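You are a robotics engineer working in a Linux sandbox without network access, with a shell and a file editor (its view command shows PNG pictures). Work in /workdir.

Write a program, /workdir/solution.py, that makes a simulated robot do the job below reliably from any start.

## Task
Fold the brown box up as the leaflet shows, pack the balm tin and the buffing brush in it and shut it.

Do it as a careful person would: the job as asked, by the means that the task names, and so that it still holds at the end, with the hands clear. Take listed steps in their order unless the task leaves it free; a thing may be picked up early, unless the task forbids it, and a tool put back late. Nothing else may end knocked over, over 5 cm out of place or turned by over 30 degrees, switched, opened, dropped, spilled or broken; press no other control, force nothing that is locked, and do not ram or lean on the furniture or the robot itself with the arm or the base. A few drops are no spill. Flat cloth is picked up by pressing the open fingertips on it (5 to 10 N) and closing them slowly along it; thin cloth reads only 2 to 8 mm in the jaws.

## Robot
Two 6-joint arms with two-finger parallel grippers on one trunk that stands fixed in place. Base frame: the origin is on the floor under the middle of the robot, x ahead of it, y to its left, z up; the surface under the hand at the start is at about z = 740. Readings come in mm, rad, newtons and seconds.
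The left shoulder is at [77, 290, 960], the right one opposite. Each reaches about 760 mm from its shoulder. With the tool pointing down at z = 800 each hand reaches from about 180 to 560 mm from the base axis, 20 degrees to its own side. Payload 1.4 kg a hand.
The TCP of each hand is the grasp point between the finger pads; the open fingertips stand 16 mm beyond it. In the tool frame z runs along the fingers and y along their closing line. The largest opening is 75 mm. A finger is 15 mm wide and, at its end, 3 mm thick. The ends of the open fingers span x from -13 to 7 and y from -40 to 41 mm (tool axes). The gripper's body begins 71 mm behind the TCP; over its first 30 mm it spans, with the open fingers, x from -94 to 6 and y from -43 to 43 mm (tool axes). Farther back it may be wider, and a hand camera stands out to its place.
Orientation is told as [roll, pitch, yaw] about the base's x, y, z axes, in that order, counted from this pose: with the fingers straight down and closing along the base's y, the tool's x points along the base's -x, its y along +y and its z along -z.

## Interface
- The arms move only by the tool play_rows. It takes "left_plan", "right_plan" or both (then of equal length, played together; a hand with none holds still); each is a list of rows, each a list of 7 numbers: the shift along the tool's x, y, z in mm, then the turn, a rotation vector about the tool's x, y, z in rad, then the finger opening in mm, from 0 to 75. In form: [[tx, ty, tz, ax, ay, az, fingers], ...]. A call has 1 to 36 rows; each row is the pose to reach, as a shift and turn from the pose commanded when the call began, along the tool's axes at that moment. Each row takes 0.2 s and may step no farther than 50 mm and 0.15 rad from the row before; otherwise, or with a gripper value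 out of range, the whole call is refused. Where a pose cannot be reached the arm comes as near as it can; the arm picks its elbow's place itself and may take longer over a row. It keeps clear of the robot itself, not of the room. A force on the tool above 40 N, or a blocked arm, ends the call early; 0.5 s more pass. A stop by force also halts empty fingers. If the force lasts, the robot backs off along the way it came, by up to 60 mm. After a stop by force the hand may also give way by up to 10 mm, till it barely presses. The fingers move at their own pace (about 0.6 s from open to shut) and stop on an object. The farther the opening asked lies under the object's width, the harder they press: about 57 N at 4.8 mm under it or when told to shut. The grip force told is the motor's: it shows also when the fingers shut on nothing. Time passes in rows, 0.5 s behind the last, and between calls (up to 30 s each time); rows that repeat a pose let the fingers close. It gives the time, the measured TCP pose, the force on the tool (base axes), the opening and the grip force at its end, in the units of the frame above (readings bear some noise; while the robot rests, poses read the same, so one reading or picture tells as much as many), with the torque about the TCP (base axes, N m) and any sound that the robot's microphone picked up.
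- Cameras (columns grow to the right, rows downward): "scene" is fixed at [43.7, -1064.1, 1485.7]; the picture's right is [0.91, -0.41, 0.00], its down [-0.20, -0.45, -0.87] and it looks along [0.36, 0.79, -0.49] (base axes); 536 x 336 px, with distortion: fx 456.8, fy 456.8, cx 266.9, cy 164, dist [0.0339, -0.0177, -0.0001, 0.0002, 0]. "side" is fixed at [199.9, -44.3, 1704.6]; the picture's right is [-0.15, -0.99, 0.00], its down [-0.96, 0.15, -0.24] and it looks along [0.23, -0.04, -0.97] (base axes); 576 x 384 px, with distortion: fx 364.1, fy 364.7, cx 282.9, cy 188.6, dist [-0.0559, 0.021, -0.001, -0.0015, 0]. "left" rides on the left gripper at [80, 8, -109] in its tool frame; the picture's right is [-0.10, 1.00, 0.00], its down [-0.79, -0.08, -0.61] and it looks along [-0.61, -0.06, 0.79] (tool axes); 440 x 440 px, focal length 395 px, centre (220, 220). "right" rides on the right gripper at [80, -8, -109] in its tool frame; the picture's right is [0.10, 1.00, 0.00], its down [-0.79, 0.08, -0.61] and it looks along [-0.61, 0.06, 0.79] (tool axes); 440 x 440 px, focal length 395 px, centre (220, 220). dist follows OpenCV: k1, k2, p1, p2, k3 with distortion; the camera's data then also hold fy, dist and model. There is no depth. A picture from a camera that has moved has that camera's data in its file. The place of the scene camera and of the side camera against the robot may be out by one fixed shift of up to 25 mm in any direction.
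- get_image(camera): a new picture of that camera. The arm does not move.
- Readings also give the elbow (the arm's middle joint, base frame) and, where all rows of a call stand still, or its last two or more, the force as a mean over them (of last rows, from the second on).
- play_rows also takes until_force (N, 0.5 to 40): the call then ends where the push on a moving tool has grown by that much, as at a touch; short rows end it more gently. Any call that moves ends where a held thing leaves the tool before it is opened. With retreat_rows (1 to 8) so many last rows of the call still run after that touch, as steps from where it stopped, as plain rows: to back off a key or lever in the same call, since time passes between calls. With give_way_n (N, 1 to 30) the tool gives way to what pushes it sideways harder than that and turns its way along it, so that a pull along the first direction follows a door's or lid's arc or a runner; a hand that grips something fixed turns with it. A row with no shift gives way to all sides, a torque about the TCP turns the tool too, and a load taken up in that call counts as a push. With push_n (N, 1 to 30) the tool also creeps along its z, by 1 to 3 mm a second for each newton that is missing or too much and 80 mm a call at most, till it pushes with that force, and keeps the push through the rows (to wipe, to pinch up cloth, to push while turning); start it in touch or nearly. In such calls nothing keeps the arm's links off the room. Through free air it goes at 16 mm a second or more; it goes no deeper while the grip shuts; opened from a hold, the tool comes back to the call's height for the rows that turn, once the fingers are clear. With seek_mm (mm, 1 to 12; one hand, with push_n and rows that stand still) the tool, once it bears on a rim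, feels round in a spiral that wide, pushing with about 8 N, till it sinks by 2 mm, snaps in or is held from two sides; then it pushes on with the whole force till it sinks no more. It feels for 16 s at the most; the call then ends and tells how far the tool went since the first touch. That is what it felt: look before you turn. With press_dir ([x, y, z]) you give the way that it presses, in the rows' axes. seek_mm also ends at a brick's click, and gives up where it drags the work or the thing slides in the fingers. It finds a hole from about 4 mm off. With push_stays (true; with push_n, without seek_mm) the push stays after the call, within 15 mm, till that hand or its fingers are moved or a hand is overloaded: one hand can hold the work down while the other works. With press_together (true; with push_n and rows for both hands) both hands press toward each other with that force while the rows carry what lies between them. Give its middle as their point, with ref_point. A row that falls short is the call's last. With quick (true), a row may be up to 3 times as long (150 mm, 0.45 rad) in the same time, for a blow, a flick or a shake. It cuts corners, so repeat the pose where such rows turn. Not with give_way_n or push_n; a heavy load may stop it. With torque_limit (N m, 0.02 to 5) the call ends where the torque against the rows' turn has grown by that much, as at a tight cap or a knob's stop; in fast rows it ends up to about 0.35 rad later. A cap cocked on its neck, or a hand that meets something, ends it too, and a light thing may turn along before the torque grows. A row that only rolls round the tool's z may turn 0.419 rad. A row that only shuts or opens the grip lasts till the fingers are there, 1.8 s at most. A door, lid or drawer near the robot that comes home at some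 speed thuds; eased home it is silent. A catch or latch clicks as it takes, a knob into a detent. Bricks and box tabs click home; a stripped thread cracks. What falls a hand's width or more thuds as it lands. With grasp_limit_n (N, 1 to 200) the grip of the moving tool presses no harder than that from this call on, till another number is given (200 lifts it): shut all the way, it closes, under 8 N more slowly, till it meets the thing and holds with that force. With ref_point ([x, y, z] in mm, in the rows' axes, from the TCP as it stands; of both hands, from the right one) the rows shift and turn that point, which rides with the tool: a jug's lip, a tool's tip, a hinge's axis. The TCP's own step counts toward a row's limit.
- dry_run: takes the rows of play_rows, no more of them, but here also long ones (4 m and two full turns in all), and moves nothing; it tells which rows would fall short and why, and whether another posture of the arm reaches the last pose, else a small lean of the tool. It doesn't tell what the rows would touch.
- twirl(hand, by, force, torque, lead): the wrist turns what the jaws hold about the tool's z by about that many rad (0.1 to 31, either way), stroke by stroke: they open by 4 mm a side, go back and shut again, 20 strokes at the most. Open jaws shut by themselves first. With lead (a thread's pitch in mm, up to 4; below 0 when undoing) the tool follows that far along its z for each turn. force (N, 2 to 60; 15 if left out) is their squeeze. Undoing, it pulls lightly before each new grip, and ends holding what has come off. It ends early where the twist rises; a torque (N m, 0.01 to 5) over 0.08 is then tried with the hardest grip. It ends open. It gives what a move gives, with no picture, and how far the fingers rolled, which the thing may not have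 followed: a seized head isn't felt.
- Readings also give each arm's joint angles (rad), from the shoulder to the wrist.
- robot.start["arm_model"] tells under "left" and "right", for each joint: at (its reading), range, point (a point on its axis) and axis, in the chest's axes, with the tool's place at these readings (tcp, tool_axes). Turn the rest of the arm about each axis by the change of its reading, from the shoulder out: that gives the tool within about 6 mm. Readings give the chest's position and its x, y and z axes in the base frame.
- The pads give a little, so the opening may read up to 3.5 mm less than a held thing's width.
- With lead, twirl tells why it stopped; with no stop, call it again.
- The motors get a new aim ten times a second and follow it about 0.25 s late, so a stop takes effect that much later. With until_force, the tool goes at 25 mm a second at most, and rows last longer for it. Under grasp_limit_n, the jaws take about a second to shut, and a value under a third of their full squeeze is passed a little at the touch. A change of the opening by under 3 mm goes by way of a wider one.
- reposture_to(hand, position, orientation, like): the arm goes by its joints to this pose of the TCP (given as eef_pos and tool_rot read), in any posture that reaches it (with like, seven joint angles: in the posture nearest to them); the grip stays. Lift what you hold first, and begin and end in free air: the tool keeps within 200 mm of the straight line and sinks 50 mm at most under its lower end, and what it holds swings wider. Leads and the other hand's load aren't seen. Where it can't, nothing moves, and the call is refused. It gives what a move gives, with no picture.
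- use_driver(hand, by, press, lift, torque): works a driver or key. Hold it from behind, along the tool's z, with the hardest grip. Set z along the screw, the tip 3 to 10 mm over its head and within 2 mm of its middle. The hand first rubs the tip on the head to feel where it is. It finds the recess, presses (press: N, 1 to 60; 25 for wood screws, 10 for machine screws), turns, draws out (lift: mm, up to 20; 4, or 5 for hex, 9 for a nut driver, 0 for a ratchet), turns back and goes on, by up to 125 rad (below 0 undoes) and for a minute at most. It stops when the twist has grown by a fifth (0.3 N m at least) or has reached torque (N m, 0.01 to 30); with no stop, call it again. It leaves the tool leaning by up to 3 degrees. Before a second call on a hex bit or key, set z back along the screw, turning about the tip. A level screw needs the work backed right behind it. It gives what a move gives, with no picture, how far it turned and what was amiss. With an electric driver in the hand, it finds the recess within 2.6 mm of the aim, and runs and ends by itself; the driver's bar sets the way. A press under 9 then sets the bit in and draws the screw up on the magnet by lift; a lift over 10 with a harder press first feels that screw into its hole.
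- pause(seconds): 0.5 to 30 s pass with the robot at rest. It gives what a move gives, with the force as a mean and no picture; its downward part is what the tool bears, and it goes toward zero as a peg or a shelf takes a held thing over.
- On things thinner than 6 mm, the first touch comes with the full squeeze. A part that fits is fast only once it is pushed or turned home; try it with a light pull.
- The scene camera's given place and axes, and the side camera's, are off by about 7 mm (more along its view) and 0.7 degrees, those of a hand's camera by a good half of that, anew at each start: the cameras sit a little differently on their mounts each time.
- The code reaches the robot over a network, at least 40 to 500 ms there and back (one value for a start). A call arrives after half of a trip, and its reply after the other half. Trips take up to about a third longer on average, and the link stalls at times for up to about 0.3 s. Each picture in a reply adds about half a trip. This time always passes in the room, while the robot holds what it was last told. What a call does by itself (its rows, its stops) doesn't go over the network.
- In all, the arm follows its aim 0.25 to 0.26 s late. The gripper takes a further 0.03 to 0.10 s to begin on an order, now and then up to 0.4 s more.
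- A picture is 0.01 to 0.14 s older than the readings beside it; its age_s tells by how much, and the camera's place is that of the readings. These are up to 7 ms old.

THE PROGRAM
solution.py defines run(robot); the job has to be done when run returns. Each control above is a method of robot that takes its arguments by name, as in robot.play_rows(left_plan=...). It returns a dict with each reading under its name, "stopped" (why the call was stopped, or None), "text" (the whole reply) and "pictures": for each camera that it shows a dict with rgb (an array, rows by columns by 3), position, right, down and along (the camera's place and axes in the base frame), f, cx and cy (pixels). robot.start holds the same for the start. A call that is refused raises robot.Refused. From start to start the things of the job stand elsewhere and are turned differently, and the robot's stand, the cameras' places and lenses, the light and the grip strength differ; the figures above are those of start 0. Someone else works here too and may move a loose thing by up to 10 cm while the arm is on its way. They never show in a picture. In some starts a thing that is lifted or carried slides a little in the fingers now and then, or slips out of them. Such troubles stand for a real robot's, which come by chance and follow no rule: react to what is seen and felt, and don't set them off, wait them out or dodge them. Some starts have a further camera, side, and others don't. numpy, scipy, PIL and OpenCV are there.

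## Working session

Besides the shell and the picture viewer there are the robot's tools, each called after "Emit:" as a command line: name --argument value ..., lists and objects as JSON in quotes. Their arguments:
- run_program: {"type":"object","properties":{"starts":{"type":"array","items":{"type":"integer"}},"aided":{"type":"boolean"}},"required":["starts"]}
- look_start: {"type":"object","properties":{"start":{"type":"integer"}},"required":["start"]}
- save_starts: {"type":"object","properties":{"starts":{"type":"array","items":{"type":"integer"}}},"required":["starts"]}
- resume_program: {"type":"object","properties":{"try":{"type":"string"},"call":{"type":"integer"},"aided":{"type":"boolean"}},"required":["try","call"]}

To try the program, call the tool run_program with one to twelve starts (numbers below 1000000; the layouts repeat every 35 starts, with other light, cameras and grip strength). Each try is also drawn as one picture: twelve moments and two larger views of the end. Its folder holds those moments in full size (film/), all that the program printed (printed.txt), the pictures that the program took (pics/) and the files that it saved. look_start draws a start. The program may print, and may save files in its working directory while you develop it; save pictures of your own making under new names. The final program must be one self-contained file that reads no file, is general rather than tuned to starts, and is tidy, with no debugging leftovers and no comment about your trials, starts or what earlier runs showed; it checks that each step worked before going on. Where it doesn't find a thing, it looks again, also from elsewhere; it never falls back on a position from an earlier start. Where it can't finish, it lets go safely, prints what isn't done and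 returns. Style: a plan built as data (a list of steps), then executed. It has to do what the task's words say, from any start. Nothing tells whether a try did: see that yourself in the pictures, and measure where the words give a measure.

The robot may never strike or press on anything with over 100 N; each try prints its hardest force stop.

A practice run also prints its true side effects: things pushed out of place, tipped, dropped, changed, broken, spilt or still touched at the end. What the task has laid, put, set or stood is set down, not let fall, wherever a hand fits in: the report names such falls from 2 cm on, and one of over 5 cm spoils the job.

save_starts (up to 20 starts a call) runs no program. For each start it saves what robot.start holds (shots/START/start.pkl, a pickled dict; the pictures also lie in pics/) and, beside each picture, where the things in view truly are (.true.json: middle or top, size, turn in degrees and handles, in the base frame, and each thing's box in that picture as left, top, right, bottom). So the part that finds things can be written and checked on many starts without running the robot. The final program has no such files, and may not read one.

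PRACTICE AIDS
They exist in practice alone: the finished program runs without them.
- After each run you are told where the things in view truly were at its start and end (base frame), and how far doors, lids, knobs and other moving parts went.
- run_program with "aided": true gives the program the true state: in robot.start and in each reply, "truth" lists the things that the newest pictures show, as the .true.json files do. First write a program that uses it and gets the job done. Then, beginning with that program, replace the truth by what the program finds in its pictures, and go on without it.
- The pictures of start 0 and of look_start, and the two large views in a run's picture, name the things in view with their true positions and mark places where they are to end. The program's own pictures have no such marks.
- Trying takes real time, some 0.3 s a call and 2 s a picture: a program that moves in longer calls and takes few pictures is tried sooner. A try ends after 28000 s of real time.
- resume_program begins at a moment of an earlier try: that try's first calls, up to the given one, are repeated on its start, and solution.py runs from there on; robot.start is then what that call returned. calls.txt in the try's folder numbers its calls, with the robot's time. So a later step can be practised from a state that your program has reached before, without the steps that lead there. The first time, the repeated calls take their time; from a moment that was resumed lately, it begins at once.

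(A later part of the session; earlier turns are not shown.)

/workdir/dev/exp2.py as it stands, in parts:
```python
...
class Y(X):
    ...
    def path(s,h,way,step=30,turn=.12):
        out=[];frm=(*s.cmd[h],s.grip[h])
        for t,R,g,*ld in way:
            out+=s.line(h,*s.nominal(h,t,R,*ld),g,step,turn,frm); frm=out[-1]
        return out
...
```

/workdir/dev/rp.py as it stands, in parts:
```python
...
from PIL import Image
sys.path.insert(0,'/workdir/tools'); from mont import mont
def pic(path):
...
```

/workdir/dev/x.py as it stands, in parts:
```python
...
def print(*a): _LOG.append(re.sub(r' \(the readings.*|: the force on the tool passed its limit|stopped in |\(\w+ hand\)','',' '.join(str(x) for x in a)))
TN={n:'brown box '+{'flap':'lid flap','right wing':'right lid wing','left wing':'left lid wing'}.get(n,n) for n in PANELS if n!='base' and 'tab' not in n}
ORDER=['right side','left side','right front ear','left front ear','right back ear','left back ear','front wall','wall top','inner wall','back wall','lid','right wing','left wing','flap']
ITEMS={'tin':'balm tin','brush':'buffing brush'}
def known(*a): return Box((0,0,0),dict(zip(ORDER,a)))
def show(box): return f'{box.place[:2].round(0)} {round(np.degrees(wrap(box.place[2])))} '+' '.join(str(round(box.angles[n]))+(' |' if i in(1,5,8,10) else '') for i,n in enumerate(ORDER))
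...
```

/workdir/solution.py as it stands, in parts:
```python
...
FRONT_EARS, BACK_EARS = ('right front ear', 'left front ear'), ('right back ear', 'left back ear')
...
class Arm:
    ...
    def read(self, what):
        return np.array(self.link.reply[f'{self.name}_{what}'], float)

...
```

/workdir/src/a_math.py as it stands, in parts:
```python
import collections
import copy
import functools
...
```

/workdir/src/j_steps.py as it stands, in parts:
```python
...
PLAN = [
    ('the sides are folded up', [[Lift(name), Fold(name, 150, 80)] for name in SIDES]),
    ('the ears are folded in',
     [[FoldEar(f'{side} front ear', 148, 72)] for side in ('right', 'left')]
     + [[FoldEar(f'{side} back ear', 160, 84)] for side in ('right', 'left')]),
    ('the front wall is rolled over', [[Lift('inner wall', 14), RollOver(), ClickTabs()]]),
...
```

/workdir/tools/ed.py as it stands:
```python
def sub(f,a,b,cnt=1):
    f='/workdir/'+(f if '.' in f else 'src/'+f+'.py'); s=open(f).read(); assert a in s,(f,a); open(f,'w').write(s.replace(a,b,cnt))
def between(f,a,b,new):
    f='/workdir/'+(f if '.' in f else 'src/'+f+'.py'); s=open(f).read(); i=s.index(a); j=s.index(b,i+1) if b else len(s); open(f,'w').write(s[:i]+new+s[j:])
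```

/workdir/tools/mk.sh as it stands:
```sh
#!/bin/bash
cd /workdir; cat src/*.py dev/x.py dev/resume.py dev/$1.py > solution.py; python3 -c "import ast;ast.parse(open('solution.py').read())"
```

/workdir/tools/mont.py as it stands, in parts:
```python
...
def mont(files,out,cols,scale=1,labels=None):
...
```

```bash
cd /workdir && grep -n "BACK_EARS" src/*.py; cat > /tmp/e4.py <<'E'
import sys; sys.path.insert(0,'/workdir/tools')
from ed import *
sub('a_math','import collections\n','''"""Folds the brown box up from its flat blank, packs the balm tin and the buffing brush, and shuts the lid.

The cameras are first calibrated on the blank. PLAN, near the end of this file, lists the steps. For each one the
program picks the hands and postures that suit the place of the box, and slides the box elsewhere if none does. After
every action it fits a model of the box to new pictures, and repeats the step until its creases stand as they should.
Lengths are in mm, forces in N, creases in degrees, and other angles in rad unless said otherwise."""

import collections
''')
E
python3 /tmp/e4.py; grep -n "FRONT_EARS" src/*.py
```

```text
src/c_box.py:60:FRONT_EARS, BACK_EARS = ('right front ear', 'left front ear'), ('right back ear', 'left back ear')
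src/c_box.py:60:FRONT_EARS, BACK_EARS = ('right front ear', 'left front ear'), ('right back ear', 'left back ear')
src/j_steps.py:167:        return (clear_moves(arm.name, moves, job.cloud(without=['front wall', *FRONT_EARS]), 0.),
```

```bash
cd /workdir && cat > /tmp/e5.py <<'E'
import sys; sys.path.insert(0,'/workdir/tools')
from ed import *
sub('c_box',"FRONT_EARS, BACK_EARS = ('right front ear', 'left front ear'), ('right back ear', 'left back ear')","FRONT_EARS = 'right front ear', 'left front ear'")
E
python3 /tmp/e5.py; cat > tools/final.sh <<'E'
#!/bin/bash
cd /workdir; python3 - <<'P'
import glob,re
s=''.join(open(f).read() for f in sorted(glob.glob('src/*.py')))
open('solution.py','w').write(re.sub(r'\n{4,}','\n\n\n',s).rstrip()+'\n')
P
python3 -c "import solution" && rm -rf __pycache__ && wc solution.py
E
chmod +x tools/final.sh; tools/final.sh; tail -16 solution.py
```

```text
  2770  16250 135792 solution.py
    ('the lid\'s wings are folded up', [[Lift(name), Fold(name, 156, 84)] for name in WINGS]),
    ('the lid\'s flap is folded up', [[Lift('flap'), Fold('flap', 115, 58), RaiseLid()]]),
    ('the tin and the brush are packed', [[Pack('tin'), Pack('brush')]]),
    ('the lid is shut', [[Shut()]])]


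def run(robot):
    job, stages = Job(robot), list(PLAN)
    try:
        job.survey()
        while stages:
            job.complete(stages[0][1])
            print(f'Done: {stages.pop(0)[0]}.')
    except Trouble as trouble:
        print(f'Giving up, as {trouble}. Not done: {"; ".join(title for title, _ in stages)}.')
    job.withdraw()
```

Emit:
run_program --starts '[152,153,154,155,156,157,158,159,160,161,162,163]'

```text
start 152: the program ran to its end; ended at 1442 s after 672 calls; force stops 1, the hardest at 40 N; side effects: none; picture: runs/093_start152/film.png
truly, at the start (base frame, mm): brown box middle [533.0, -150.0, 741.0], turned 125.0 degrees; balm tin middle [343.0, 113.0, 752.0], turned -76.0 degrees; brown box inside top [531.0, -151.0, 743.0], turned 125.0 degrees; buffing brush middle [496.0, 96.0, 754.0], turned -119.0 degrees; buckle tab middle [330.0, -666.0, 755.0], turned -90.0 degrees; strap rest middle [330.0, -668.0, 746.0], turned -90.0 degrees; brown box right side middle [468.0, -57.0, 741.0], turned to 0.0 degrees (shut 90.0, open 0.0); brown box right back ear middle [392.0, -111.0, 741.0], turned to 0.0 degrees (shut 90.0, open 0.0); brown box lid flap middle [315.0, -302.0, 741.0], turned to 0.0 degrees (shut 90.0, open 0.0); brown box right front ear middle [546.0, -3.0, 741.0], turned to -0.0 degrees (shut 90.0, open 0.0); brown box left lid wing middle [441.0, -340.0, 741.0], turned to 0.0 degrees (shut 90.0, open 0.0); brown box right lid wing middle [323.0, -171.0, 741.0], turned to 0.0 degrees (shut 90.0, open 0.0); washer rest middle [382.0, -835.0, 746.0], turned -90.0 degrees; brown box lid middle [384.0, -254.0, 741.0], turned to 0.0 degrees (shut 90.0, open 0.0); backing strap middle [465.0, -830.0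, 756.0], turned -90.0 degrees; face strap middle [580.0, -750.0, 754.0], turned -90.0 degrees
truly, at the end (base frame, mm): brown box middle [386.0, 17.0, 741.0], turned 170.0 degrees; balm tin middle [352.0, 28.0, 755.0], turned -50.0 degrees; brown box inside top [385.0, 15.0, 743.0], turned 170.0 degrees; buffing brush middle [432.0, -3.0, 757.0], turned 80.0 degrees; buckle tab middle [330.0, -666.0, 755.0], turned -90.0 degrees; strap rest middle [330.0, -668.0, 746.0], turned -90.0 degrees
truly, parts that move: brown box right side turns from 90 (shut) to 0 (open) degrees: 0 at the start, 0 to 147.6 on the way, 89.7 at the end; brown box right back ear turns from 90 (shut) to 0 (open) degrees: 0 at the start, -27.8 to 152.9 on the way, 89.3 at the end; brown box lid flap turns from 90 (shut) to 0 (open) degrees: 0 at the start, 0 to 112.8 on the way, 84 at the end; brown box right front ear turns from 90 (shut) to 0 (open) degrees: -0 at the start, -27.4 to 146 on the way, 89.6 at the end; brown box left lid wing turns from 90 (shut) to 0 (open) degrees: 0 at the start, 0 to 151.1 on the way, 89.2 at the end; brown box right lid wing turns from 90 (shut) to 0 (open) degrees: 0 at the start, 0 to 151.5 on the way, 89.3 at the end; brown box lid turns from 90 (shut) to 0 (open) degrees: 0 at the start, -1.5 to 95.6 on the way, 95.6 at the end; brown box back wall turns from 90 (shut) to 0 (open) degrees: -0 at the start, -3 to 90.6 on the way, 87.2 at the end
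Done: the sides are folded up.
Done: the ears are folded in.
Done: the front wall is rolled over.
While about to lift the right wing off the table: the right arm stopped (stopped in row 1 (right hand): the force on the tool passed its limit at 40 N (the readings are from after the stop); the commanded pose is now the measured one).
Done: the lid's wings are folded up.
Done: the lid's flap is folded up.
While about to pack the tin: the fingers missed the tin.
Done: the tin and the brush are packed.
Done: the lid is shut.

start 153: the program ran to its end; ended at 1628 s after 724 calls; force stops 0; side effects: none; picture: runs/093_start153/film.png
truly, at the start (base frame, mm): brown box middle [468.0, -138.0, 741.0], turned -169.0 degrees; balm tin middle [693.0, 111.0, 752.0], turned 16.0 degrees; brown box inside top [468.0, -139.0, 743.0], turned -169.0 degrees; buffing brush middle [543.0, 93.0, 754.0], turned -9.0 degrees; brown box right side middle [357.0, -159.0, 741.0], turned to 0.0 degrees (shut 90.0, open 0.0); brown box right back ear middle [374.0, -250.0, 741.0], turned to 0.0 degrees (shut 90.0, open 0.0); brown box right front ear middle [339.0, -65.0, 741.0], turned to -0.0 degrees (shut 90.0, open 0.0); brown box front wall middle [451.0, -46.0, 741.0], turned to -0.0 degrees (shut 90.0, open 0.0); brown box back wall middle [486.0, -229.0, 741.0], turned to -0.0 degrees (shut 90.0, open 0.0); brown box wall top middle [446.0, -21.0, 741.0], turned to -0.0 degrees (shut 90.0, open 0.0); brown box inner wall middle [441.0, 3.0, 741.0], turned to 0.0 degrees (shut 90.0, open 0.0); brown box right lid wing middle [401.0, -338.0, 741.0], turned to 0.0 degrees (shut 90.0, open 0.0); brown box lid middle [502.0, -316.0, 741.0], turned to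 0.0 degrees (shut 90.0, open 0.0); brown box left side middle [579.0, -116.0, 741.0], turned to 0.0 degrees (shut 90.0, open 0.0); brown box left back ear middle [596.0, -207.0, 741.0], turned to 0.0 degrees (shut 90.0, open 0.0); brown box left front ear middle [561.0, -23.0, 741.0], turned to -0.0 degrees (shut 90.0, open 0.0)
truly, at the end (base frame, mm): brown box middle [423.0, -94.0, 741.0], turned -8.0 degrees; balm tin middle [383.0, -121.0, 755.0], turned 128.0 degrees; brown box inside top [424.0, -93.0, 743.0], turned -8.0 degrees; buffing brush middle [467.0, -98.0, 757.0], turned 82.0 degrees; buckle tab middle [380.0, -666.0, 755.0], turned -90.0 degrees; strap rest middle [380.0, -668.0, 746.0], turned -90.0 degrees
truly, parts that move: brown box right side turns from 90 (shut) to 0 (open) degrees: 0 at the start, 0 to 146.6 on the way, 89.6 at the end; brown box right back ear turns from 90 (shut) to 0 (open) degrees: 0 at the start, -24.6 to 154.5 on the way, 89.4 at the end; brown box right front ear turns from 90 (shut) to 0 (open) degrees: -0 at the start, -24.2 to 146.8 on the way, 89.5 at the end; brown box front wall turns from 90 (shut) to 0 (open) degrees: -0 at the start, -0.4 to 91.1 on the way, 89.4 at the end; brown box back wall turns from 90 (shut) to 0 (open) degrees: -0 at the start, -2.1 to 90.7 on the way, 88 at the end; brown box wall top turns from 90 (shut) to 0 (open) degrees: -0 at the start, -0 to 94.1 on the way, 81 at the end; brown box inner wall turns from 90 (shut) to 0 (open) degrees: 0 at the start, 0 to 109.4 on the way, 97.9 at the end; brown box right lid wing turns from 90 (shut) to 0 (open) degrees: 0 at the start, 0 to 150.6 on the way, 89.2 at the end
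Done: the sides are folded up.
Done: the ears are folded in.
Done: the front wall is rolled over.
Done: the lid's wings are folded up.
Done: the lid's flap is folded up.
Done: the tin and the brush are packed.
Done: the lid is shut.

start 154: the program ran to its end; ended at 1703 s after 714 calls; force stops 0; side effects: none; picture: runs/093_start154/film.png
truly, at the start (base frame, mm): brown box middle [411.0, -161.0, 741.0], turned 147.0 degrees; balm tin middle [370.0, 50.0, 752.0], turned 47.0 degrees; brown box inside top [410.0, -163.0, 743.0], turned 147.0 degrees; buffing brush middle [640.0, 42.0, 754.0], turned 13.0 degrees; brown box right back ear middle [266.0, -178.0, 741.0], turned to 0.0 degrees (shut 90.0, open 0.0); brown box right side middle [316.0, -100.0, 741.0], turned to 0.0 degrees (shut 90.0, open 0.0); brown box back wall middle [361.0, -239.0, 741.0], turned to -0.0 degrees (shut 90.0, open 0.0); brown box right lid wing middle [225.0, -260.0, 741.0], turned to 0.0 degrees (shut 90.0, open 0.0); brown box lid middle [313.0, -313.0, 741.0], turned to -0.0 degrees (shut 90.0, open 0.0); brown box right front ear middle [368.0, -20.0, 741.0], turned to -0.0 degrees (shut 90.0, open 0.0); brown box front wall middle [462.0, -83.0, 741.0], turned to -0.0 degrees (shut 90.0, open 0.0); brown box wall top middle [475.0, -62.0, 741.0], turned to -0.0 degrees (shut 90.0, open 0.0); brown box left back ear middle [456.0, -300.0, 741.0], turned to 0.0 degrees (shut 90.0, open 0.0); brown box left side middle [506.0, -222.0, 741.0], turned to 0.0 degrees (shut 90.0, open 0.0); brown box lid flap middle [268.0, -384.0, 741.0], turned to 0.0 degrees (shut 90.0, open 0.0); brown box inner wall middle [488.0, -41.0, 741.0], turned to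 0.0 degrees (shut 90.0, open 0.0)
truly, at the end (base frame, mm): brown box middle [348.0, -175.0, 741.0], turned -13.0 degrees; balm tin middle [377.0, -202.0, 755.0], turned 130.0 degrees; brown box inside top [349.0, -173.0, 743.0], turned -13.0 degrees; buffing brush middle [353.0, -139.0, 757.0], turned -15.0 degrees; buckle tab middle [330.0, -716.0, 755.0], turned -90.0 degrees; strap rest middle [330.0, -718.0, 746.0], turned -90.0 degrees
truly, parts that move: brown box right back ear turns from 90 (shut) to 0 (open) degrees: 0 at the start, -27.3 to 150.6 on the way, 89.3 at the end; brown box right side turns from 90 (shut) to 0 (open) degrees: 0 at the start, 0 to 147.4 on the way, 89.7 at the end; brown box back wall turns from 90 (shut) to 0 (open) degrees: -0 at the start, -1.8 to 90.6 on the way, 87.2 at the end; brown box right lid wing turns from 90 (shut) to 0 (open) degrees: 0 at the start, 0 to 150.9 on the way, 89 at the end; brown box lid turns from 90 (shut) to 0 (open) degrees: -0 at the start, -1.3 to 95.7 on the way, 95.6 at the end; brown box right front ear turns from 90 (shut) to 0 (open) degrees: -0 at the start, -26.8 to 145.8 on the way, 89.5 at the end; brown box front wall turns from 90 (shut) to 0 (open) degrees: -0 at the start, -0.4 to 91.3 on the way, 89.3 at the end; brown box wall top turns from 90 (shut) to 0 (open) degrees: -0 at the start, -0 to 96.5 on the way, 83.5 at the end
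Done: the sides are folded up.
While about to fold the left front ear: an item has moved.
Done: the ears are folded in.
While about to roll the front wall over: the hands would be in each other's way.
Done: the front wall is rolled over.
Done: the lid's wings are folded up.
Done: the lid's flap is folded up.
While about to pack the brush: the left arm stopped (left hand out of reach, approached as far as the arm can: row 1 (row 1: the arm can't take that pose from this posture; short by 0.0 mm and 0.07 rad)).
While about to pack the brush: the brush is not where it was.
Done: the tin and the brush are packed.
Done: the lid is shut.

start 155: the program ran to its end; ended at 1674 s after 696 calls; force stops 0; side effects: none; picture: runs/093_start155/film.png
truly, at the start (base frame, mm): brown box middle [518.0, -192.0, 741.0], turned -4.0 degrees; balm tin middle [422.0, 124.0, 752.0], turned -159.0 degrees; brown box inside top [518.0, -190.0, 743.0], turned -4.0 degrees; buffing brush middle [716.0, 70.0, 754.0], turned -27.0 degrees; brown box left side middle [405.0, -183.0, 741.0], turned to 0.0 degrees (shut 90.0, open 0.0); brown box left front ear middle [398.0, -278.0, 741.0], turned to -0.0 degrees (shut 90.0, open 0.0); brown box left back ear middle [413.0, -91.0, 741.0], turned to 0.0 degrees (shut 90.0, open 0.0); brown box front wall middle [511.0, -285.0, 741.0], turned to -0.0 degrees (shut 90.0, open 0.0); brown box wall top middle [509.0, -310.0, 741.0], turned to -0.0 degrees (shut 90.0, open 0.0); brown box back wall middle [525.0, -99.0, 741.0], turned to -0.0 degrees (shut 90.0, open 0.0); brown box inner wall middle [508.0, -334.0, 741.0], turned to 0.0 degrees (shut 90.0, open 0.0); brown box left lid wing middle [429.0, -1.0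, 741.0], turned to 0.0 degrees (shut 90.0, open 0.0); brown box lid middle [532.0, -11.0, 741.0], turned to 0.0 degrees (shut 90.0, open 0.0); brown box right side middle [631.0, -200.0, 741.0], turned to 0.0 degrees (shut 90.0, open 0.0); brown box right front ear middle [624.0, -295.0, 741.0], turned to -0.0 degrees (shut 90.0, open 0.0); brown box right back ear middle [638.0, -108.0, 741.0], turned to 0.0 degrees (shut 90.0, open 0.0)
truly, at the end (base frame, mm): brown box middle [446.0, 61.0, 741.0], turned -174.0 degrees; balm tin middle [409.0, 82.0, 755.0], turned 147.0 degrees; brown box inside top [446.0, 59.0, 743.0], turned -174.0 degrees; buffing brush middle [491.0, 71.0, 757.0], turned -83.0 degrees
truly, parts that move: brown box left side turns from 90 (shut) to 0 (open) degrees: 0 at the start, 0 to 146.9 on the way, 89.7 at the end; brown box left front ear turns from 90 (shut) to 0 (open) degrees: -0 at the start, -25.1 to 146.6 on the way, 89.5 at the end; brown box left back ear turns from 90 (shut) to 0 (open) degrees: 0 at the start, -25.5 to 158.7 on the way, 89.3 at the end; brown box front wall turns from 90 (shut) to 0 (open) degrees: -0 at the start, -0.3 to 92.2 on the way, 89.3 at the end; brown box wall top turns from 90 (shut) to 0 (open) degrees: -0 at the start, -0 to 90.7 on the way, 88.4 at the end; brown box back wall turns from 90 (shut) to 0 (open) degrees: -0 at the start, -1.5 to 90.7 on the way, 87.2 at the end; brown box inner wall turns from 90 (shut) to 0 (open) degrees: 0 at the start, 0 to 111.7 on the way, 90.7 at the end; brown box left lid wing turns from 90 (shut) to 0 (open) degrees: 0 at the start, 0 to 151.4 on the way, 88.6 at the end
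Done: the sides are folded up.
Done: the ears are folded in.
Done: the front wall is rolled over.
Done: the lid's wings are folded up.
While about to raise the lid and the back wall: a place is out of the right arm's reach.
While about to raise the lid and the back wall: a place is out of the right arm's reach.
Done: the lid's flap is folded up.
Done: the tin and the brush are packed.
Done: the lid is shut.

start 156: the program ran to its end; ended at 1572 s after 687 calls; force stops 1, the hardest at 40 N; side effects: none; picture: runs/093_start156/film.png
truly, at the start (base frame, mm): brown box middle [477.0, -265.0, 741.0], turned -149.0 degrees; balm tin middle [621.0, -57.0, 752.0], turned 135.0 degrees; brown box inside top [477.0, -266.0, 743.0], turned -149.0 degrees; buffing brush middle [483.0, 68.0, 754.0], turned 76.0 degrees; brown box right front ear middle [331.0, -240.0, 741.0], turned to -0.0 degrees (shut 90.0, open 0.0); brown box right side middle [379.0, -322.0, 741.0], turned to 0.0 degrees (shut 90.0, open 0.0); brown box front wall middle [429.0, -184.0, 741.0], turned to -0.0 degrees (shut 90.0, open 0.0); brown box wall top middle [416.0, -163.0, 741.0], turned to -0.0 degrees (shut 90.0, open 0.0); brown box inner wall middle [404.0, -142.0, 741.0], turned to 0.0 degrees (shut 90.0, open 0.0); brown box right back ear middle [427.0, -402.0, 741.0], turned to 0.0 degrees (shut 90.0, open 0.0); brown box back wall middle [524.0, -345.0, 741.0], turned to -0.0 degrees (shut 90.0, open 0.0); brown box left front ear middle [525.0, -125.0, 741.0], turned to -0.0 degrees (shut 90.0, open 0.0); brown box left side middle [574.0, -207.0, 741.0], turned to 0.0 degrees (shut 90.0, open 0.0); brown box right lid wing middle [482.0, -476.0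, 741.0], turned to 0.0 degrees (shut 90.0, open 0.0); brown box lid middle [569.0, -421.0, 741.0], turned to 0.0 degrees (shut 90.0, open 0.0); brown box left back ear middle [621.0, -287.0, 741.0], turned to 0.0 degrees (shut 90.0, open 0.0)
truly, at the end (base frame, mm): brown box middle [421.0, 40.0, 741.0], turned -176.0 degrees; balm tin middle [453.0, 67.0, 755.0], turned 36.0 degrees; brown box inside top [421.0, 39.0, 743.0], turned -176.0 degrees; buffing brush middle [376.0, 38.0, 757.0], turned 95.0 degrees; buckle tab middle [380.0, -716.0, 755.0], turned -90.0 degrees; strap rest middle [380.0, -718.0, 746.0], turned -90.0 degrees
truly, parts that move: brown box right front ear turns from 90 (shut) to 0 (open) degrees: -0 at the start, -25.9 to 145.3 on the way, 89.5 at the end; brown box right side turns from 90 (shut) to 0 (open) degrees: 0 at the start, 0 to 147.1 on the way, 89.7 at the end; brown box front wall turns from 90 (shut) to 0 (open) degrees: -0 at the start, -0.6 to 91.8 on the way, 89.3 at the end; brown box wall top turns from 90 (shut) to 0 (open) degrees: -0 at the start, -0.8 to 91 on the way, 89 at the end; brown box inner wall turns from 90 (shut) to 0 (open) degrees: 0 at the start, 0 to 111.8 on the way, 90 at the end; brown box right back ear turns from 90 (shut) to 0 (open) degrees: 0 at the start, -26.4 to 153.1 on the way, 89.3 at the end; brown box back wall turns from 90 (shut) to 0 (open) degrees: -0 at the start, -3.2 to 90.8 on the way, 87.2 at the end; brown box left front ear turns from 90 (shut) to 0 (open) degrees: -0 at the start, -27.8 to 147 on the way, 89.5 at the end
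Done: the sides are folded up.
Done: the ears are folded in.
Done: the front wall is rolled over.
While about to lift the left wing off the table: the right arm stopped (stopped in row 1 (right hand): the force on the tool passed its limit at 40 N (the readings are from after the stop); the commanded pose is now the measured one).
Done: the lid's wings are folded up.
Done: the lid's flap is folded up.
Done: the tin and the brush are packed.
While about to shut the lid: a place is out of the right arm's reach.
Done: the lid is shut.

start 157: the program ran to its end; ended at 1816 s after 728 calls; force stops 6, the hardest at 47 N; side effects: none; picture: runs/093_start157/film.png
truly, at the start (base frame, mm): brown box middle [460.0, -143.0, 741.0], turned -164.0 degrees; balm tin middle [312.0, 211.0, 752.0], turned -38.0 degrees; brown box inside top [461.0, -145.0, 743.0], turned -164.0 degrees; buffing brush middle [416.0, 74.0, 754.0], turned -7.0 degrees; brown box right front ear middle [326.0, -83.0, 741.0], turned to -0.0 degrees (shut 90.0, open 0.0); brown box right side middle [352.0, -174.0, 741.0], turned to 0.0 degrees (shut 90.0, open 0.0); brown box front wall middle [435.0, -53.0, 741.0], turned to -0.0 degrees (shut 90.0, open 0.0); brown box wall top middle [428.0, -30.0, 741.0], turned to -0.0 degrees (shut 90.0, open 0.0); brown box right back ear middle [377.0, -263.0, 741.0], turned to 0.0 degrees (shut 90.0, open 0.0); brown box inner wall middle [421.0, -6.0, 741.0], turned to 0.0 degrees (shut 90.0, open 0.0); brown box back wall middle [486.0, -233.0, 741.0], turned to -0.0 degrees (shut 90.0, open 0.0); brown box right lid wing middle [412.0, -348.0, 741.0], turned to 0.0 degrees (shut 90.0, open 0.0); brown box left front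 ear middle [543.0, -20.0, 741.0], turned to -0.0 degrees (shut 90.0, open 0.0); brown box left side middle [569.0, -112.0, 741.0], turned to 0.0 degrees (shut 90.0, open 0.0); brown box lid middle [510.0, -317.0, 741.0], turned to 0.0 degrees (shut 90.0, open 0.0); brown box left back ear middle [594.0, -201.0, 741.0], turned to 0.0 degrees (shut 90.0, open 0.0)
truly, at the end (base frame, mm): brown box middle [395.0, 54.0, 741.0], turned -175.0 degrees; balm tin middle [356.0, 75.0, 755.0], turned 178.0 degrees; brown box inside top [395.0, 52.0, 743.0], turned -175.0 degrees; buffing brush middle [401.0, 20.0, 757.0], turned 6.0 degrees; buckle tab middle [330.0, -616.0, 755.0], turned -90.0 degrees; strap rest middle [330.0, -618.0, 746.0], turned -90.0 degrees
truly, parts that move: brown box right front ear turns from 90 (shut) to 0 (open) degrees: -0 at the start, -22 to 141.8 on the way, 89.5 at the end; brown box right side turns from 90 (shut) to 0 (open) degrees: 0 at the start, 0 to 145.7 on the way, 89.7 at the end; brown box front wall turns from 90 (shut) to 0 (open) degrees: -0 at the start, -0.4 to 92.7 on the way, 89.3 at the end; brown box wall top turns from 90 (shut) to 0 (open) degrees: -0 at the start, -0 to 88.7 on the way, 86.3 at the end; brown box right back ear turns from 90 (shut) to 0 (open) degrees: 0 at the start, -22.4 to 149.8 on the way, 89.3 at the end; brown box inner wall turns from 90 (shut) to 0 (open) degrees: 0 at the start, 0 to 110.9 on the way, 92.7 at the end; brown box back wall turns from 90 (shut) to 0 (open) degrees: -0 at the start, -1.7 to 90.7 on the way, 87.2 at the end; brown box right lid wing turns from 90 (shut) to 0 (open) degrees: 0 at the start, 0 to 150.9 on the way, 89.4 at the end
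Done: the sides are folded up.
Done: the ears are folded in.
While about to roll the front wall over: the right arm stopped (stopped in row 3 (right hand): the force on the tool passed its limit at 47 N (the readings are from after the stop); the commanded pose is now the measured one).
While about to roll the front wall over: the right arm stopped (stopped in row 3 (right hand): the force on the tool passed its limit at 43 N (the readings are from after the stop); the commanded pose is now the measured one).
Done: the front wall is rolled over.
While about to lift the left wing off the table: the right arm stopped (stopped in row 1 (right hand): the force on the tool passed its limit at 40 N (the readings are from after the stop); the commanded pose is now the measured one).
While about to lift the left wing off the table: the right arm stopped (stopped in row 1 (right hand): the force on the tool passed its limit at 40 N (the readings are from after the stop); the commanded pose is now the measured one).
While about to lift the left wing off the table: the right arm stopped (stopped in row 1 (right hand): the force on the tool passed its limit at 40 N (the readings are from after the stop); the commanded pose is now the measured one).
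While about to lift the left wing off the table: the right arm stopped (stopped in row 1 (right hand): the force on the tool passed its limit at 40 N (the readings are from after the stop); the commanded pose is now the measured one).
Done: the lid's wings are folded up.
Done: the lid's flap is folded up.
Done: the tin and the brush are packed.
Done: the lid is shut.

start 158: the program ran to its end; ended at 1833 s after 784 calls; force stops 0; side effects: none; picture: runs/093_start158/film.png
truly, at the start (base frame, mm): brown box middle [383.0, -266.0, 741.0], turned 152.0 degrees; balm tin middle [263.0, -5.0, 752.0], turned 168.0 degrees; brown box inside top [382.0, -267.0, 743.0], turned 152.0 degrees; buffing brush middle [382.0, 25.0, 754.0], turned -62.0 degrees; brown box right back ear middle [240.0, -295.0, 741.0], turned to 0.0 degrees (shut 90.0, open 0.0); brown box right side middle [283.0, -213.0, 741.0], turned to 0.0 degrees (shut 90.0, open 0.0); brown box back wall middle [340.0, -348.0, 741.0], turned to -0.0 degrees (shut 90.0, open 0.0); brown box right lid wing middle [206.0, -381.0, 741.0], turned to 0.0 degrees (shut 90.0, open 0.0); brown box lid middle [299.0, -426.0, 741.0], turned to 0.0 degrees (shut 90.0, open 0.0); brown box right front ear middle [327.0, -129.0, 741.0], turned to -0.0 degrees (shut 90.0, open 0.0); brown box front wall middle [427.0, -183.0, 741.0], turned to -0.0 degrees (shut 90.0, open 0.0); brown box wall top middle [438.0, -161.0, 741.0], turned to -0.0 degrees (shut 90.0, open 0.0); brown box left back ear middle [440.0, -400.0, 741.0], turned to 0.0 degrees (shut 90.0, open 0.0); brown box left side middle [483.0, -318.0, 741.0], turned to 0.0 degrees (shut 90.0, open 0.0); brown box inner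 wall middle [449.0, -139.0, 741.0], turned to 0.0 degrees (shut 90.0, open 0.0); brown box lid flap middle [260.0, -500.0, 741.0], turned to 0.0 degrees (shut 90.0, open 0.0)
truly, at the end (base frame, mm): brown box middle [355.0, 3.0, 741.0], turned 174.0 degrees; balm tin middle [318.0, 28.0, 755.0], turned 12.0 degrees; brown box inside top [355.0, 1.0, 743.0], turned 174.0 degrees; buffing brush middle [389.0, 3.0, 757.0], turned -80.0 degrees; buckle tab middle [280.0, -766.0, 755.0], turned -90.0 degrees; strap rest middle [280.0, -768.0, 746.0], turned -90.0 degrees
truly, parts that move: brown box right back ear turns from 90 (shut) to 0 (open) degrees: 0 at the start, -26.6 to 159.1 on the way, 89.3 at the end; brown box right side turns from 90 (shut) to 0 (open) degrees: 0 at the start, 0 to 147.2 on the way, 89.7 at the end; brown box back wall turns from 90 (shut) to 0 (open) degrees: -0 at the start, -1.1 to 90.7 on the way, 87.2 at the end; brown box right lid wing turns from 90 (shut) to 0 (open) degrees: 0 at the start, 0 to 152.9 on the way, 89.9 at the end; brown box lid turns from 90 (shut) to 0 (open) degrees: 0 at the start, -2.6 to 95.6 on the way, 95.6 at the end; brown box right front ear turns from 90 (shut) to 0 (open) degrees: -0 at the start, -26.1 to 146.5 on the way, 89.5 at the end; brown box front wall turns from 90 (shut) to 0 (open) degrees: -0 at the start, -0.4 to 91.2 on the way, 89.3 at the end; brown box wall top turns from 90 (shut) to 0 (open) degrees: -0 at the start, -0 to 97.5 on the way, 91.6 at the end
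Done: the sides are folded up.
Done: the ears are folded in.
Done: the front wall is rolled over.
While about to lift the right wing off the table: an item has moved.
Done: the lid's wings are folded up.
While about to lift the flap off the table: the right arm stopped (right hand out of reach, approached as far as the arm can: row 1 (row 1: the arm can't take that pose from this posture; short by 0.0 mm and 0.07 rad)).
Done: the lid's flap is folded up.
Done: the tin and the brush are packed.
Done: the lid is shut.

start 159: the program ran to its end; ended at 1510 s after 640 calls; force stops 0; side effects: none; picture: runs/093_start159/film.png
truly, at the start (base frame, mm): brown box middle [322.0, -53.0, 741.0], turned -165.0 degrees; balm tin middle [333.0, 213.0, 752.0], turned -101.0 degrees; brown box inside top [323.0, -54.0, 743.0], turned -165.0 degrees; buffing brush middle [494.0, 198.0, 754.0], turned 55.0 degrees; brown box right side middle [213.0, -82.0, 741.0], turned to 0.0 degrees (shut 90.0, open 0.0); brown box right back ear middle [237.0, -171.0, 741.0], turned to 0.0 degrees (shut 90.0, open 0.0); brown box inner wall middle [286.0, 85.0, 741.0], turned to 0.0 degrees (shut 90.0, open 0.0); brown box back wall middle [346.0, -143.0, 741.0], turned to -0.0 degrees (shut 90.0, open 0.0); brown box right front ear middle [189.0, 10.0, 741.0], turned to -0.0 degrees (shut 90.0, open 0.0); brown box front wall middle [298.0, 37.0, 741.0], turned to -0.0 degrees (shut 90.0, open 0.0); brown box left front ear middle [407.0, 68.0, 741.0], turned to -0.0 degrees (shut 90.0, open 0.0); brown box wall top middle [292.0, 61.0, 741.0], turned to -0.0 degrees (shut 90.0, open 0.0); brown box left side middle [432.0, -24.0, 741.0], turned to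 0.0 degrees (shut 90.0, open 0.0); brown box right lid wing middle [269.0, -257.0, 741.0], turned to 0.0 degrees (shut 90.0, open 0.0); brown box lid middle [369.0, -228.0, 741.0], turned to 0.0 degrees (shut 90.0, open 0.0); brown box left back ear middle [455.0, -113.0, 741.0], turned to 0.0 degrees (shut 90.0, open 0.0)
truly, at the end (base frame, mm): brown box middle [333.0, 46.0, 741.0], turned 178.0 degrees; balm tin middle [371.0, 68.0, 755.0], turned 77.0 degrees; brown box inside top [333.0, 44.0, 743.0], turned 178.0 degrees; buffing brush middle [291.0, 48.0, 757.0], turned 87.0 degrees; buckle tab middle [280.0, -566.0, 755.0], turned -90.0 degrees; strap rest middle [280.0, -568.0, 746.0], turned -90.0 degrees; washer rest middle [332.0, -735.0, 746.0], turned -90.0 degrees
truly, parts that move: brown box right side turns from 90 (shut) to 0 (open) degrees: 0 at the start, 0 to 147.7 on the way, 89.7 at the end; brown box right back ear turns from 90 (shut) to 0 (open) degrees: 0 at the start, -27.8 to 146.5 on the way, 89.3 at the end; brown box inner wall turns from 90 (shut) to 0 (open) degrees: 0 at the start, -1 to 119 on the way, 98.7 at the end; brown box back wall turns from 90 (shut) to 0 (open) degrees: -0 at the start, -2.3 to 90.7 on the way, 87.2 at the end; brown box right front ear turns from 90 (shut) to 0 (open) degrees: -0 at the start, -27.8 to 141.2 on the way, 89.5 at the end; brown box front wall turns from 90 (shut) to 0 (open) degrees: -0 at the start, -0.4 to 91.9 on the way, 89.4 at the end; brown box left front ear turns from 90 (shut) to 0 (open) degrees: -0 at the start, -31.1 to 147.2 on the way, 89.5 at the end; brown box wall top turns from 90 (shut) to 0 (open) degrees: -0 at the start, -0 to 82.6 on the way, 80.2 at the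 end
Done: the sides are folded up.
Done: the ears are folded in.
Done: the front wall is rolled over.
Done: the lid's wings are folded up.
Done: the lid's flap is folded up.
Done: the tin and the brush are packed.
Done: the lid is shut.

start 160: the program ran to its end; ended at 1871 s after 771 calls; force stops 2, the hardest at 42 N; side effects: none; picture: runs/093_start160/film.png
truly, at the start (base frame, mm): brown box middle [527.0, -208.0, 741.0], turned 150.0 degrees; balm tin middle [426.0, -7.0, 752.0], turned 63.0 degrees; brown box inside top [527.0, -210.0, 743.0], turned 150.0 degrees; buffing brush middle [651.0, 103.0, 754.0], turned 7.0 degrees; brown box lid flap middle [395.0, -437.0, 741.0], turned to 0.0 degrees (shut 90.0, open 0.0); brown box right lid wing middle [346.0, -316.0, 741.0], turned to 0.0 degrees (shut 90.0, open 0.0); brown box lid middle [437.0, -365.0, 741.0], turned to 0.0 degrees (shut 90.0, open 0.0); buckle tab middle [430.0, -666.0, 755.0], turned -90.0 degrees; strap rest middle [430.0, -668.0, 746.0], turned -90.0 degrees; brown box right back ear middle [383.0, -232.0, 741.0], turned to 0.0 degrees (shut 90.0, open 0.0); brown box left lid wing middle [525.0, -419.0, 741.0], turned to 0.0 degrees (shut 90.0, open 0.0); brown box back wall middle [481.0, -289.0, 741.0], turned to -0.0 degrees (shut 90.0, open 0.0)
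truly, at the end (base frame, mm): brown box middle [460.0, -134.0, 741.0], turned -5.0 degrees; balm tin middle [493.0, -160.0, 755.0], turned -47.0 degrees; brown box inside top [460.0, -133.0, 743.0], turned -5.0 degrees; buffing brush middle [417.0, -120.0, 757.0], turned 85.0 degrees; buckle tab middle [430.0, -666.0, 755.0], turned -90.0 degrees; strap rest middle [430.0, -668.0, 746.0], turned -90.0 degrees
truly, parts that move: brown box lid flap turns from 90 (shut) to 0 (open) degrees: 0 at the start, 0 to 118.8 on the way, 84 at the end; brown box right lid wing turns from 90 (shut) to 0 (open) degrees: 0 at the start, 0 to 151.8 on the way, 89.4 at the end; brown box lid turns from 90 (shut) to 0 (open) degrees: 0 at the start, -2.5 to 95.6 on the way, 95.6 at the end; brown box right back ear turns from 90 (shut) to 0 (open) degrees: 0 at the start, -27.8 to 160.9 on the way, 89.3 at the end; brown box left lid wing turns from 90 (shut) to 0 (open) degrees: 0 at the start, 0 to 151.5 on the way, 89.4 at the end; brown box back wall turns from 90 (shut) to 0 (open) degrees: -0 at the start, -2.3 to 90.7 on the way, 87.2 at the end; brown box right front ear turns from 90 (shut) to 0 (open) degrees: -0 at the start, -27.6 to 143.7 on the way, 89.6 at the end; brown box inner wall turns from 90 (shut) to 0 (open) degrees: 0 at the start, 0 to 132.1 on the way, 102 at the end
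Done: the sides are folded up.
While about to fold the left back ear: there is no free way for the right hand.
Done: the ears are folded in.
While about to roll the front wall over: the right arm stopped (stopped in row 3 (right hand): the force on the tool passed its limit at 42 N (the readings are from after the stop); the commanded pose is now the measured one).
While about to roll the front wall over: the inner wall did not go down.
While about to roll the front wall over: the right arm stopped (stopped in row 2 (right hand): the force on the tool passed its limit at 42 N (the readings are from after the stop); the commanded pose is now the measured one).
Done: the front wall is rolled over.
Done: the lid's wings are folded up.
Done: the lid's flap is folded up.
Done: the tin and the brush are packed.
While about to shut the lid: a place is out of the right arm's reach.
Done: the lid is shut.

start 161: the program ran to its end; ended at 1506 s after 673 calls; force stops 0; side effects: none; picture: runs/093_start161/film.png
truly, at the start (base frame, mm): brown box middle [491.0, -242.0, 741.0], turned -26.0 degrees; balm tin middle [419.0, 46.0, 752.0], turned 55.0 degrees; brown box inside top [492.0, -240.0, 743.0], turned -26.0 degrees; buffing brush middle [556.0, 95.0, 754.0], turned -61.0 degrees; brown box left front ear middle [348.0, -277.0, 741.0], turned to -0.0 degrees (shut 90.0, open 0.0); brown box left side middle [390.0, -192.0, 741.0], turned to 0.0 degrees (shut 90.0, open 0.0); brown box front wall middle [450.0, -326.0, 741.0], turned to -0.0 degrees (shut 90.0, open 0.0); brown box wall top middle [439.0, -348.0, 741.0], turned to -0.0 degrees (shut 90.0, open 0.0); brown box inner wall middle [428.0, -370.0, 741.0], turned to 0.0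 degrees (shut 90.0, open 0.0); brown box left back ear middle [431.0, -109.0, 741.0], turned to 0.0 degrees (shut 90.0, open 0.0); brown box back wall middle [533.0, -158.0, 741.0], turned to -0.0 degrees (shut 90.0, open 0.0); brown box right front ear middle [550.0, -378.0, 741.0], turned to -0.0 degrees (shut 90.0, open 0.0); brown box right side middle [593.0, -292.0, 741.0], turned to 0.0 degrees (shut 90.0, open 0.0); brown box left lid wing middle [481.0, -31.0, 741.0], turned to 0.0 degrees (shut 90.0, open 0.0); brown box lid middle [572.0, -80.0, 741.0], turned to 0.0 degrees (shut 90.0, open 0.0); brown box right back ear middle [634.0, -209.0, 741.0], turned to 0.0 degrees (shut 90.0, open 0.0)
truly, at the end (base frame, mm): brown box middle [458.0, 75.0, 741.0], turned -177.0 degrees; balm tin middle [422.0, 70.0, 755.0], turned 59.0 degrees; brown box inside top [458.0, 73.0, 743.0], turned -177.0 degrees; buffing brush middle [502.0, 75.0, 757.0], turned -85.0 degrees
truly, parts that move: brown box left front ear turns from 90 (shut) to 0 (open) degrees: -0 at the start, -27.8 to 145.7 on the way, 89.5 at the end; brown box left side turns from 90 (shut) to 0 (open) degrees: 0 at the start, 0 to 147.7 on the way, 89.7 at the end; brown box front wall turns from 90 (shut) to 0 (open) degrees: -0 at the start, -0.6 to 92.7 on the way, 89.4 at the end; brown box wall top turns from 90 (shut) to 0 (open) degrees: -0 at the start, -0.6 to 82.8 on the way, 80.6 at the end; brown box inner wall turns from 90 (shut) to 0 (open) degrees: 0 at the start, -0.4 to 122.7 on the way, 98.3 at the end; brown box left back ear turns from 90 (shut) to 0 (open) degrees: 0 at the start, -27.8 to 159.6 on the way, 89.3 at the end; brown box back wall turns from 90 (shut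) to 0 (open) degrees: -0 at the start, -2.4 to 90.7 on the way, 87.3 at the end; brown box right front ear turns from 90 (shut) to 0 (open) degrees: -0 at the start, -25.2 to 137.5 on the way, 89.5 at the end
While about to lift the left side off the table: the right arm stopped (right hand out of reach, approached as far as the arm can: row 1 (row 1: the arm can't take that pose from this posture; short by 0.0 mm and 0.087 rad)).
Done: the sides are folded up.
Done: the ears are folded in.
Done: the front wall is rolled over.
Done: the lid's wings are folded up.
Done: the lid's flap is folded up.
Done: the tin and the brush are packed.
Done: the lid is shut.

start 162: the program ran to its end; ended at 1433 s after 642 calls; force stops 1, the hardest at 40 N; side effects: none; picture: runs/093_start162/film.png
truly, at the start (base frame, mm): brown box middle [346.0, -163.0, 741.0], turned -157.0 degrees; balm tin middle [261.0, 89.0, 752.0], turned -95.0 degrees; brown box inside top [347.0, -165.0, 743.0], turned -157.0 degrees; buffing brush middle [382.0, 73.0, 754.0], turned 140.0 degrees; brown box back wall middle [382.0, -249.0, 741.0], turned to -0.0 degrees (shut 90.0, open 0.0); brown box right side middle [242.0, -207.0, 741.0], turned to 0.0 degrees (shut 90.0, open 0.0); brown box right back ear middle [278.0, -293.0, 741.0], turned to 0.0 degrees (shut 90.0, open 0.0); brown box front wall middle [310.0, -77.0, 741.0], turned to -0.0 degrees (shut 90.0, open 0.0); brown box lid middle [416.0, -331.0, 741.0], turned to 0.0 degrees (shut 90.0, open 0.0); brown box left side middle [450.0, -120.0, 741.0], turned to 0.0 degrees (shut 90.0, open 0.0); brown box left back ear middle [486.0, -205.0, 741.0], turned to 0.0 degrees (shut 90.0, open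 0.0); brown box inner wall middle [291.0, -32.0, 741.0], turned to 0.0 degrees (shut 90.0, open 0.0); brown box right lid wing middle [322.0, -373.0, 741.0], turned to 0.0 degrees (shut 90.0, open 0.0); brown box right front ear middle [205.0, -119.0, 741.0], turned to -0.0 degrees (shut 90.0, open 0.0); brown box wall top middle [300.0, -54.0, 741.0], turned to -0.0 degrees (shut 90.0, open 0.0); brown box left lid wing middle [512.0, -293.0, 741.0], turned to 0.0 degrees (shut 90.0, open 0.0)
truly, at the end (base frame, mm): brown box middle [351.0, -204.0, 741.0], turned -14.0 degrees; balm tin middle [382.0, -226.0, 755.0], turned -64.0 degrees; brown box inside top [351.0, -202.0, 743.0], turned -14.0 degrees; buffing brush middle [310.0, -191.0, 757.0], turned 74.0 degrees; buckle tab middle [280.0, -666.0, 755.0], turned -90.0 degrees; strap rest middle [280.0, -668.0, 746.0], turned -90.0 degrees; brown box left front ear middle [272.0, -255.0, 763.0], turned to 89.5 degrees (shut 90.0, open 0.0); brown box wall top middle [335.0, -271.0, 785.0], turned to 87.3 degrees (shut 90.0, open 0.0)
truly, parts that move: brown box back wall turns from 90 (shut) to 0 (open) degrees: -0 at the start, -2.3 to 90.7 on the way, 87.2 at the end; brown box right side turns from 90 (shut) to 0 (open) degrees: 0 at the start, 0 to 146.7 on the way, 89.7 at the end; brown box right back ear turns from 90 (shut) to 0 (open) degrees: 0 at the start, -25.1 to 148.8 on the way, 89.3 at the end; brown box front wall turns from 90 (shut) to 0 (open) degrees: -0 at the start, -0.5 to 91 on the way, 89.3 at the end; brown box lid turns from 90 (shut) to 0 (open) degrees: 0 at the start, -1.9 to 95.6 on the way, 95.6 at the end; brown box left side turns from 90 (shut) to 0 (open) degrees: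 0 at the start, 0 to 147.5 on the way, 89.7 at the end; brown box left back ear turns from 90 (shut) to 0 (open) degrees: 0 at the start, -27.6 to 158.4 on the way, 89.3 at the end; brown box inner wall turns from 90 (shut) to 0 (open) degrees: 0 at the start, 0 to 110.3 on the way, 91.7 at the end
Done: the sides are folded up.
Done: the ears are folded in.
Done: the front wall is rolled over.
While about to lift the right wing off the table: the right arm stopped (stopped in row 1 (right hand): the force on the tool passed its limit at 40 N (the readings are from after the stop); the commanded pose is now the measured one).
Done: the lid's wings are folded up.
Done: the lid's flap is folded up.
Done: the tin and the brush are packed.
Done: the lid is shut.

start 163: the program ran to its end; ended at 1543 s after 693 calls; force stops 0; side effects: none; picture: runs/093_start163/film.png
truly, at the start (base frame, mm): brown box middle [363.0, -75.0, 741.0], turned -177.0 degrees; balm tin middle [330.0, 222.0, 752.0], turned -144.0 degrees; brown box inside top [363.0, -77.0, 743.0], turned -177.0 degrees; buffing brush middle [536.0, 161.0, 754.0], turned 28.0 degrees; brown box right side middle [250.0, -81.0, 741.0], turned to 0.0 degrees (shut 90.0, open 0.0); brown box inner wall middle [356.0, 67.0, 741.0], turned to 0.0 degrees (shut 90.0, open 0.0); brown box right front ear middle [245.0, 14.0, 741.0], turned to -0.0 degrees (shut 90.0, open 0.0); brown box wall top middle [357.0, 43.0, 741.0], turned to -0.0 degrees (shut 90.0, open 0.0); brown box right back ear middle [254.0, -173.0, 741.0], turned to 0.0 degrees (shut 90.0, open 0.0); brown box front wall middle [358.0, 18.0, 741.0], turned to -0.0 degrees (shut 90.0, open 0.0); brown box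 back wall middle [367.0, -168.0, 741.0], turned to -0.0 degrees (shut 90.0, open 0.0); brown box left front ear middle [471.0, 25.0, 741.0], turned to -0.0 degrees (shut 90.0, open 0.0); brown box right lid wing middle [269.0, -264.0, 741.0], turned to 0.0 degrees (shut 90.0, open 0.0); brown box left side middle [476.0, -70.0, 741.0], turned to 0.0 degrees (shut 90.0, open 0.0); brown box lid middle [371.0, -256.0, 741.0], turned to 0.0 degrees (shut 90.0, open 0.0); brown box left back ear middle [480.0, -162.0, 741.0], turned to 0.0 degrees (shut 90.0, open 0.0)
truly, at the end (base frame, mm): brown box middle [393.0, 51.0, 741.0], turned -176.0 degrees; balm tin middle [361.0, 54.0, 755.0], turned 131.0 degrees; brown box inside top [393.0, 49.0, 743.0], turned -176.0 degrees; buffing brush middle [438.0, 46.0, 757.0], turned -84.0 degrees; buckle tab middle [330.0, -566.0, 755.0], turned -90.0 degrees; strap rest middle [330.0, -568.0, 746.0], turned -90.0 degrees; washer rest middle [382.0, -735.0, 746.0], turned -90.0 degrees
truly, parts that move: brown box right side turns from 90 (shut) to 0 (open) degrees: 0 at the start, 0 to 146.3 on the way, 89.7 at the end; brown box inner wall turns from 90 (shut) to 0 (open) degrees: 0 at the start, -0.2 to 109.6 on the way, 90.2 at the end; brown box right front ear turns from 90 (shut) to 0 (open) degrees: -0 at the start, -23.2 to 147.4 on the way, 89.5 at the end; brown box wall top turns from 90 (shut) to 0 (open) degrees: -0 at the start, -0 to 97.7 on the way, 88.8 at the end; brown box right back ear turns from 90 (shut) to 0 (open) degrees: 0 at the start, -23.6 to 150.8 on the way, 89.4 at the end; brown box front wall turns from 90 (shut) to 0 (open) degrees: -0 at the start, -0.5 to 90.8 on the way, 89.3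 at the end; brown box back wall turns from 90 (shut) to 0 (open) degrees: -0 at the start, -2.7 to 90.7 on the way, 87.3 at the end; brown box left front ear turns from 90 (shut) to 0 (open) degrees: -0 at the start, -26.8 to 147.9 on the way, 89.5 at the end
Done: the sides are folded up.
Done: the ears are folded in.
Done: the front wall is rolled over.
Done: the lid's wings are folded up.
Done: the lid's flap is folded up.
Done: the tin and the brush are packed.
Done: the lid is shut.
```

```bash
cd /workdir && cp solution.py old/solution_093.py && cp -r src old/src_093 && python3 - <<'E'
import sys,glob,cv2
sys.path.insert(0,'tools'); from mont import mont
ims=[];labs=[]
for d in sorted(glob.glob('runs/093_*')):
    f=sorted(glob.glob(d+'/pics/*.png'),key=lambda f:int(f.split('/')[-1].split('_')[0]))
    f=[x for x in f if 'scene' not in x][-1]; ims.append(f); labs.append(d[-3:])
mont(ims,'/tmp/o.png',6,.5,labs)
im=cv2.imread('runs/093_start157/film.png'); print(im.shape)
cv2.imwrite('/tmp/f.png',cv2.resize(im,None,fx=1300/im.shape[1],fy=1300/im.shape[1],interpolation=cv2.INTER_AREA))
E
```

```text
(1000, 1280, 3)
```

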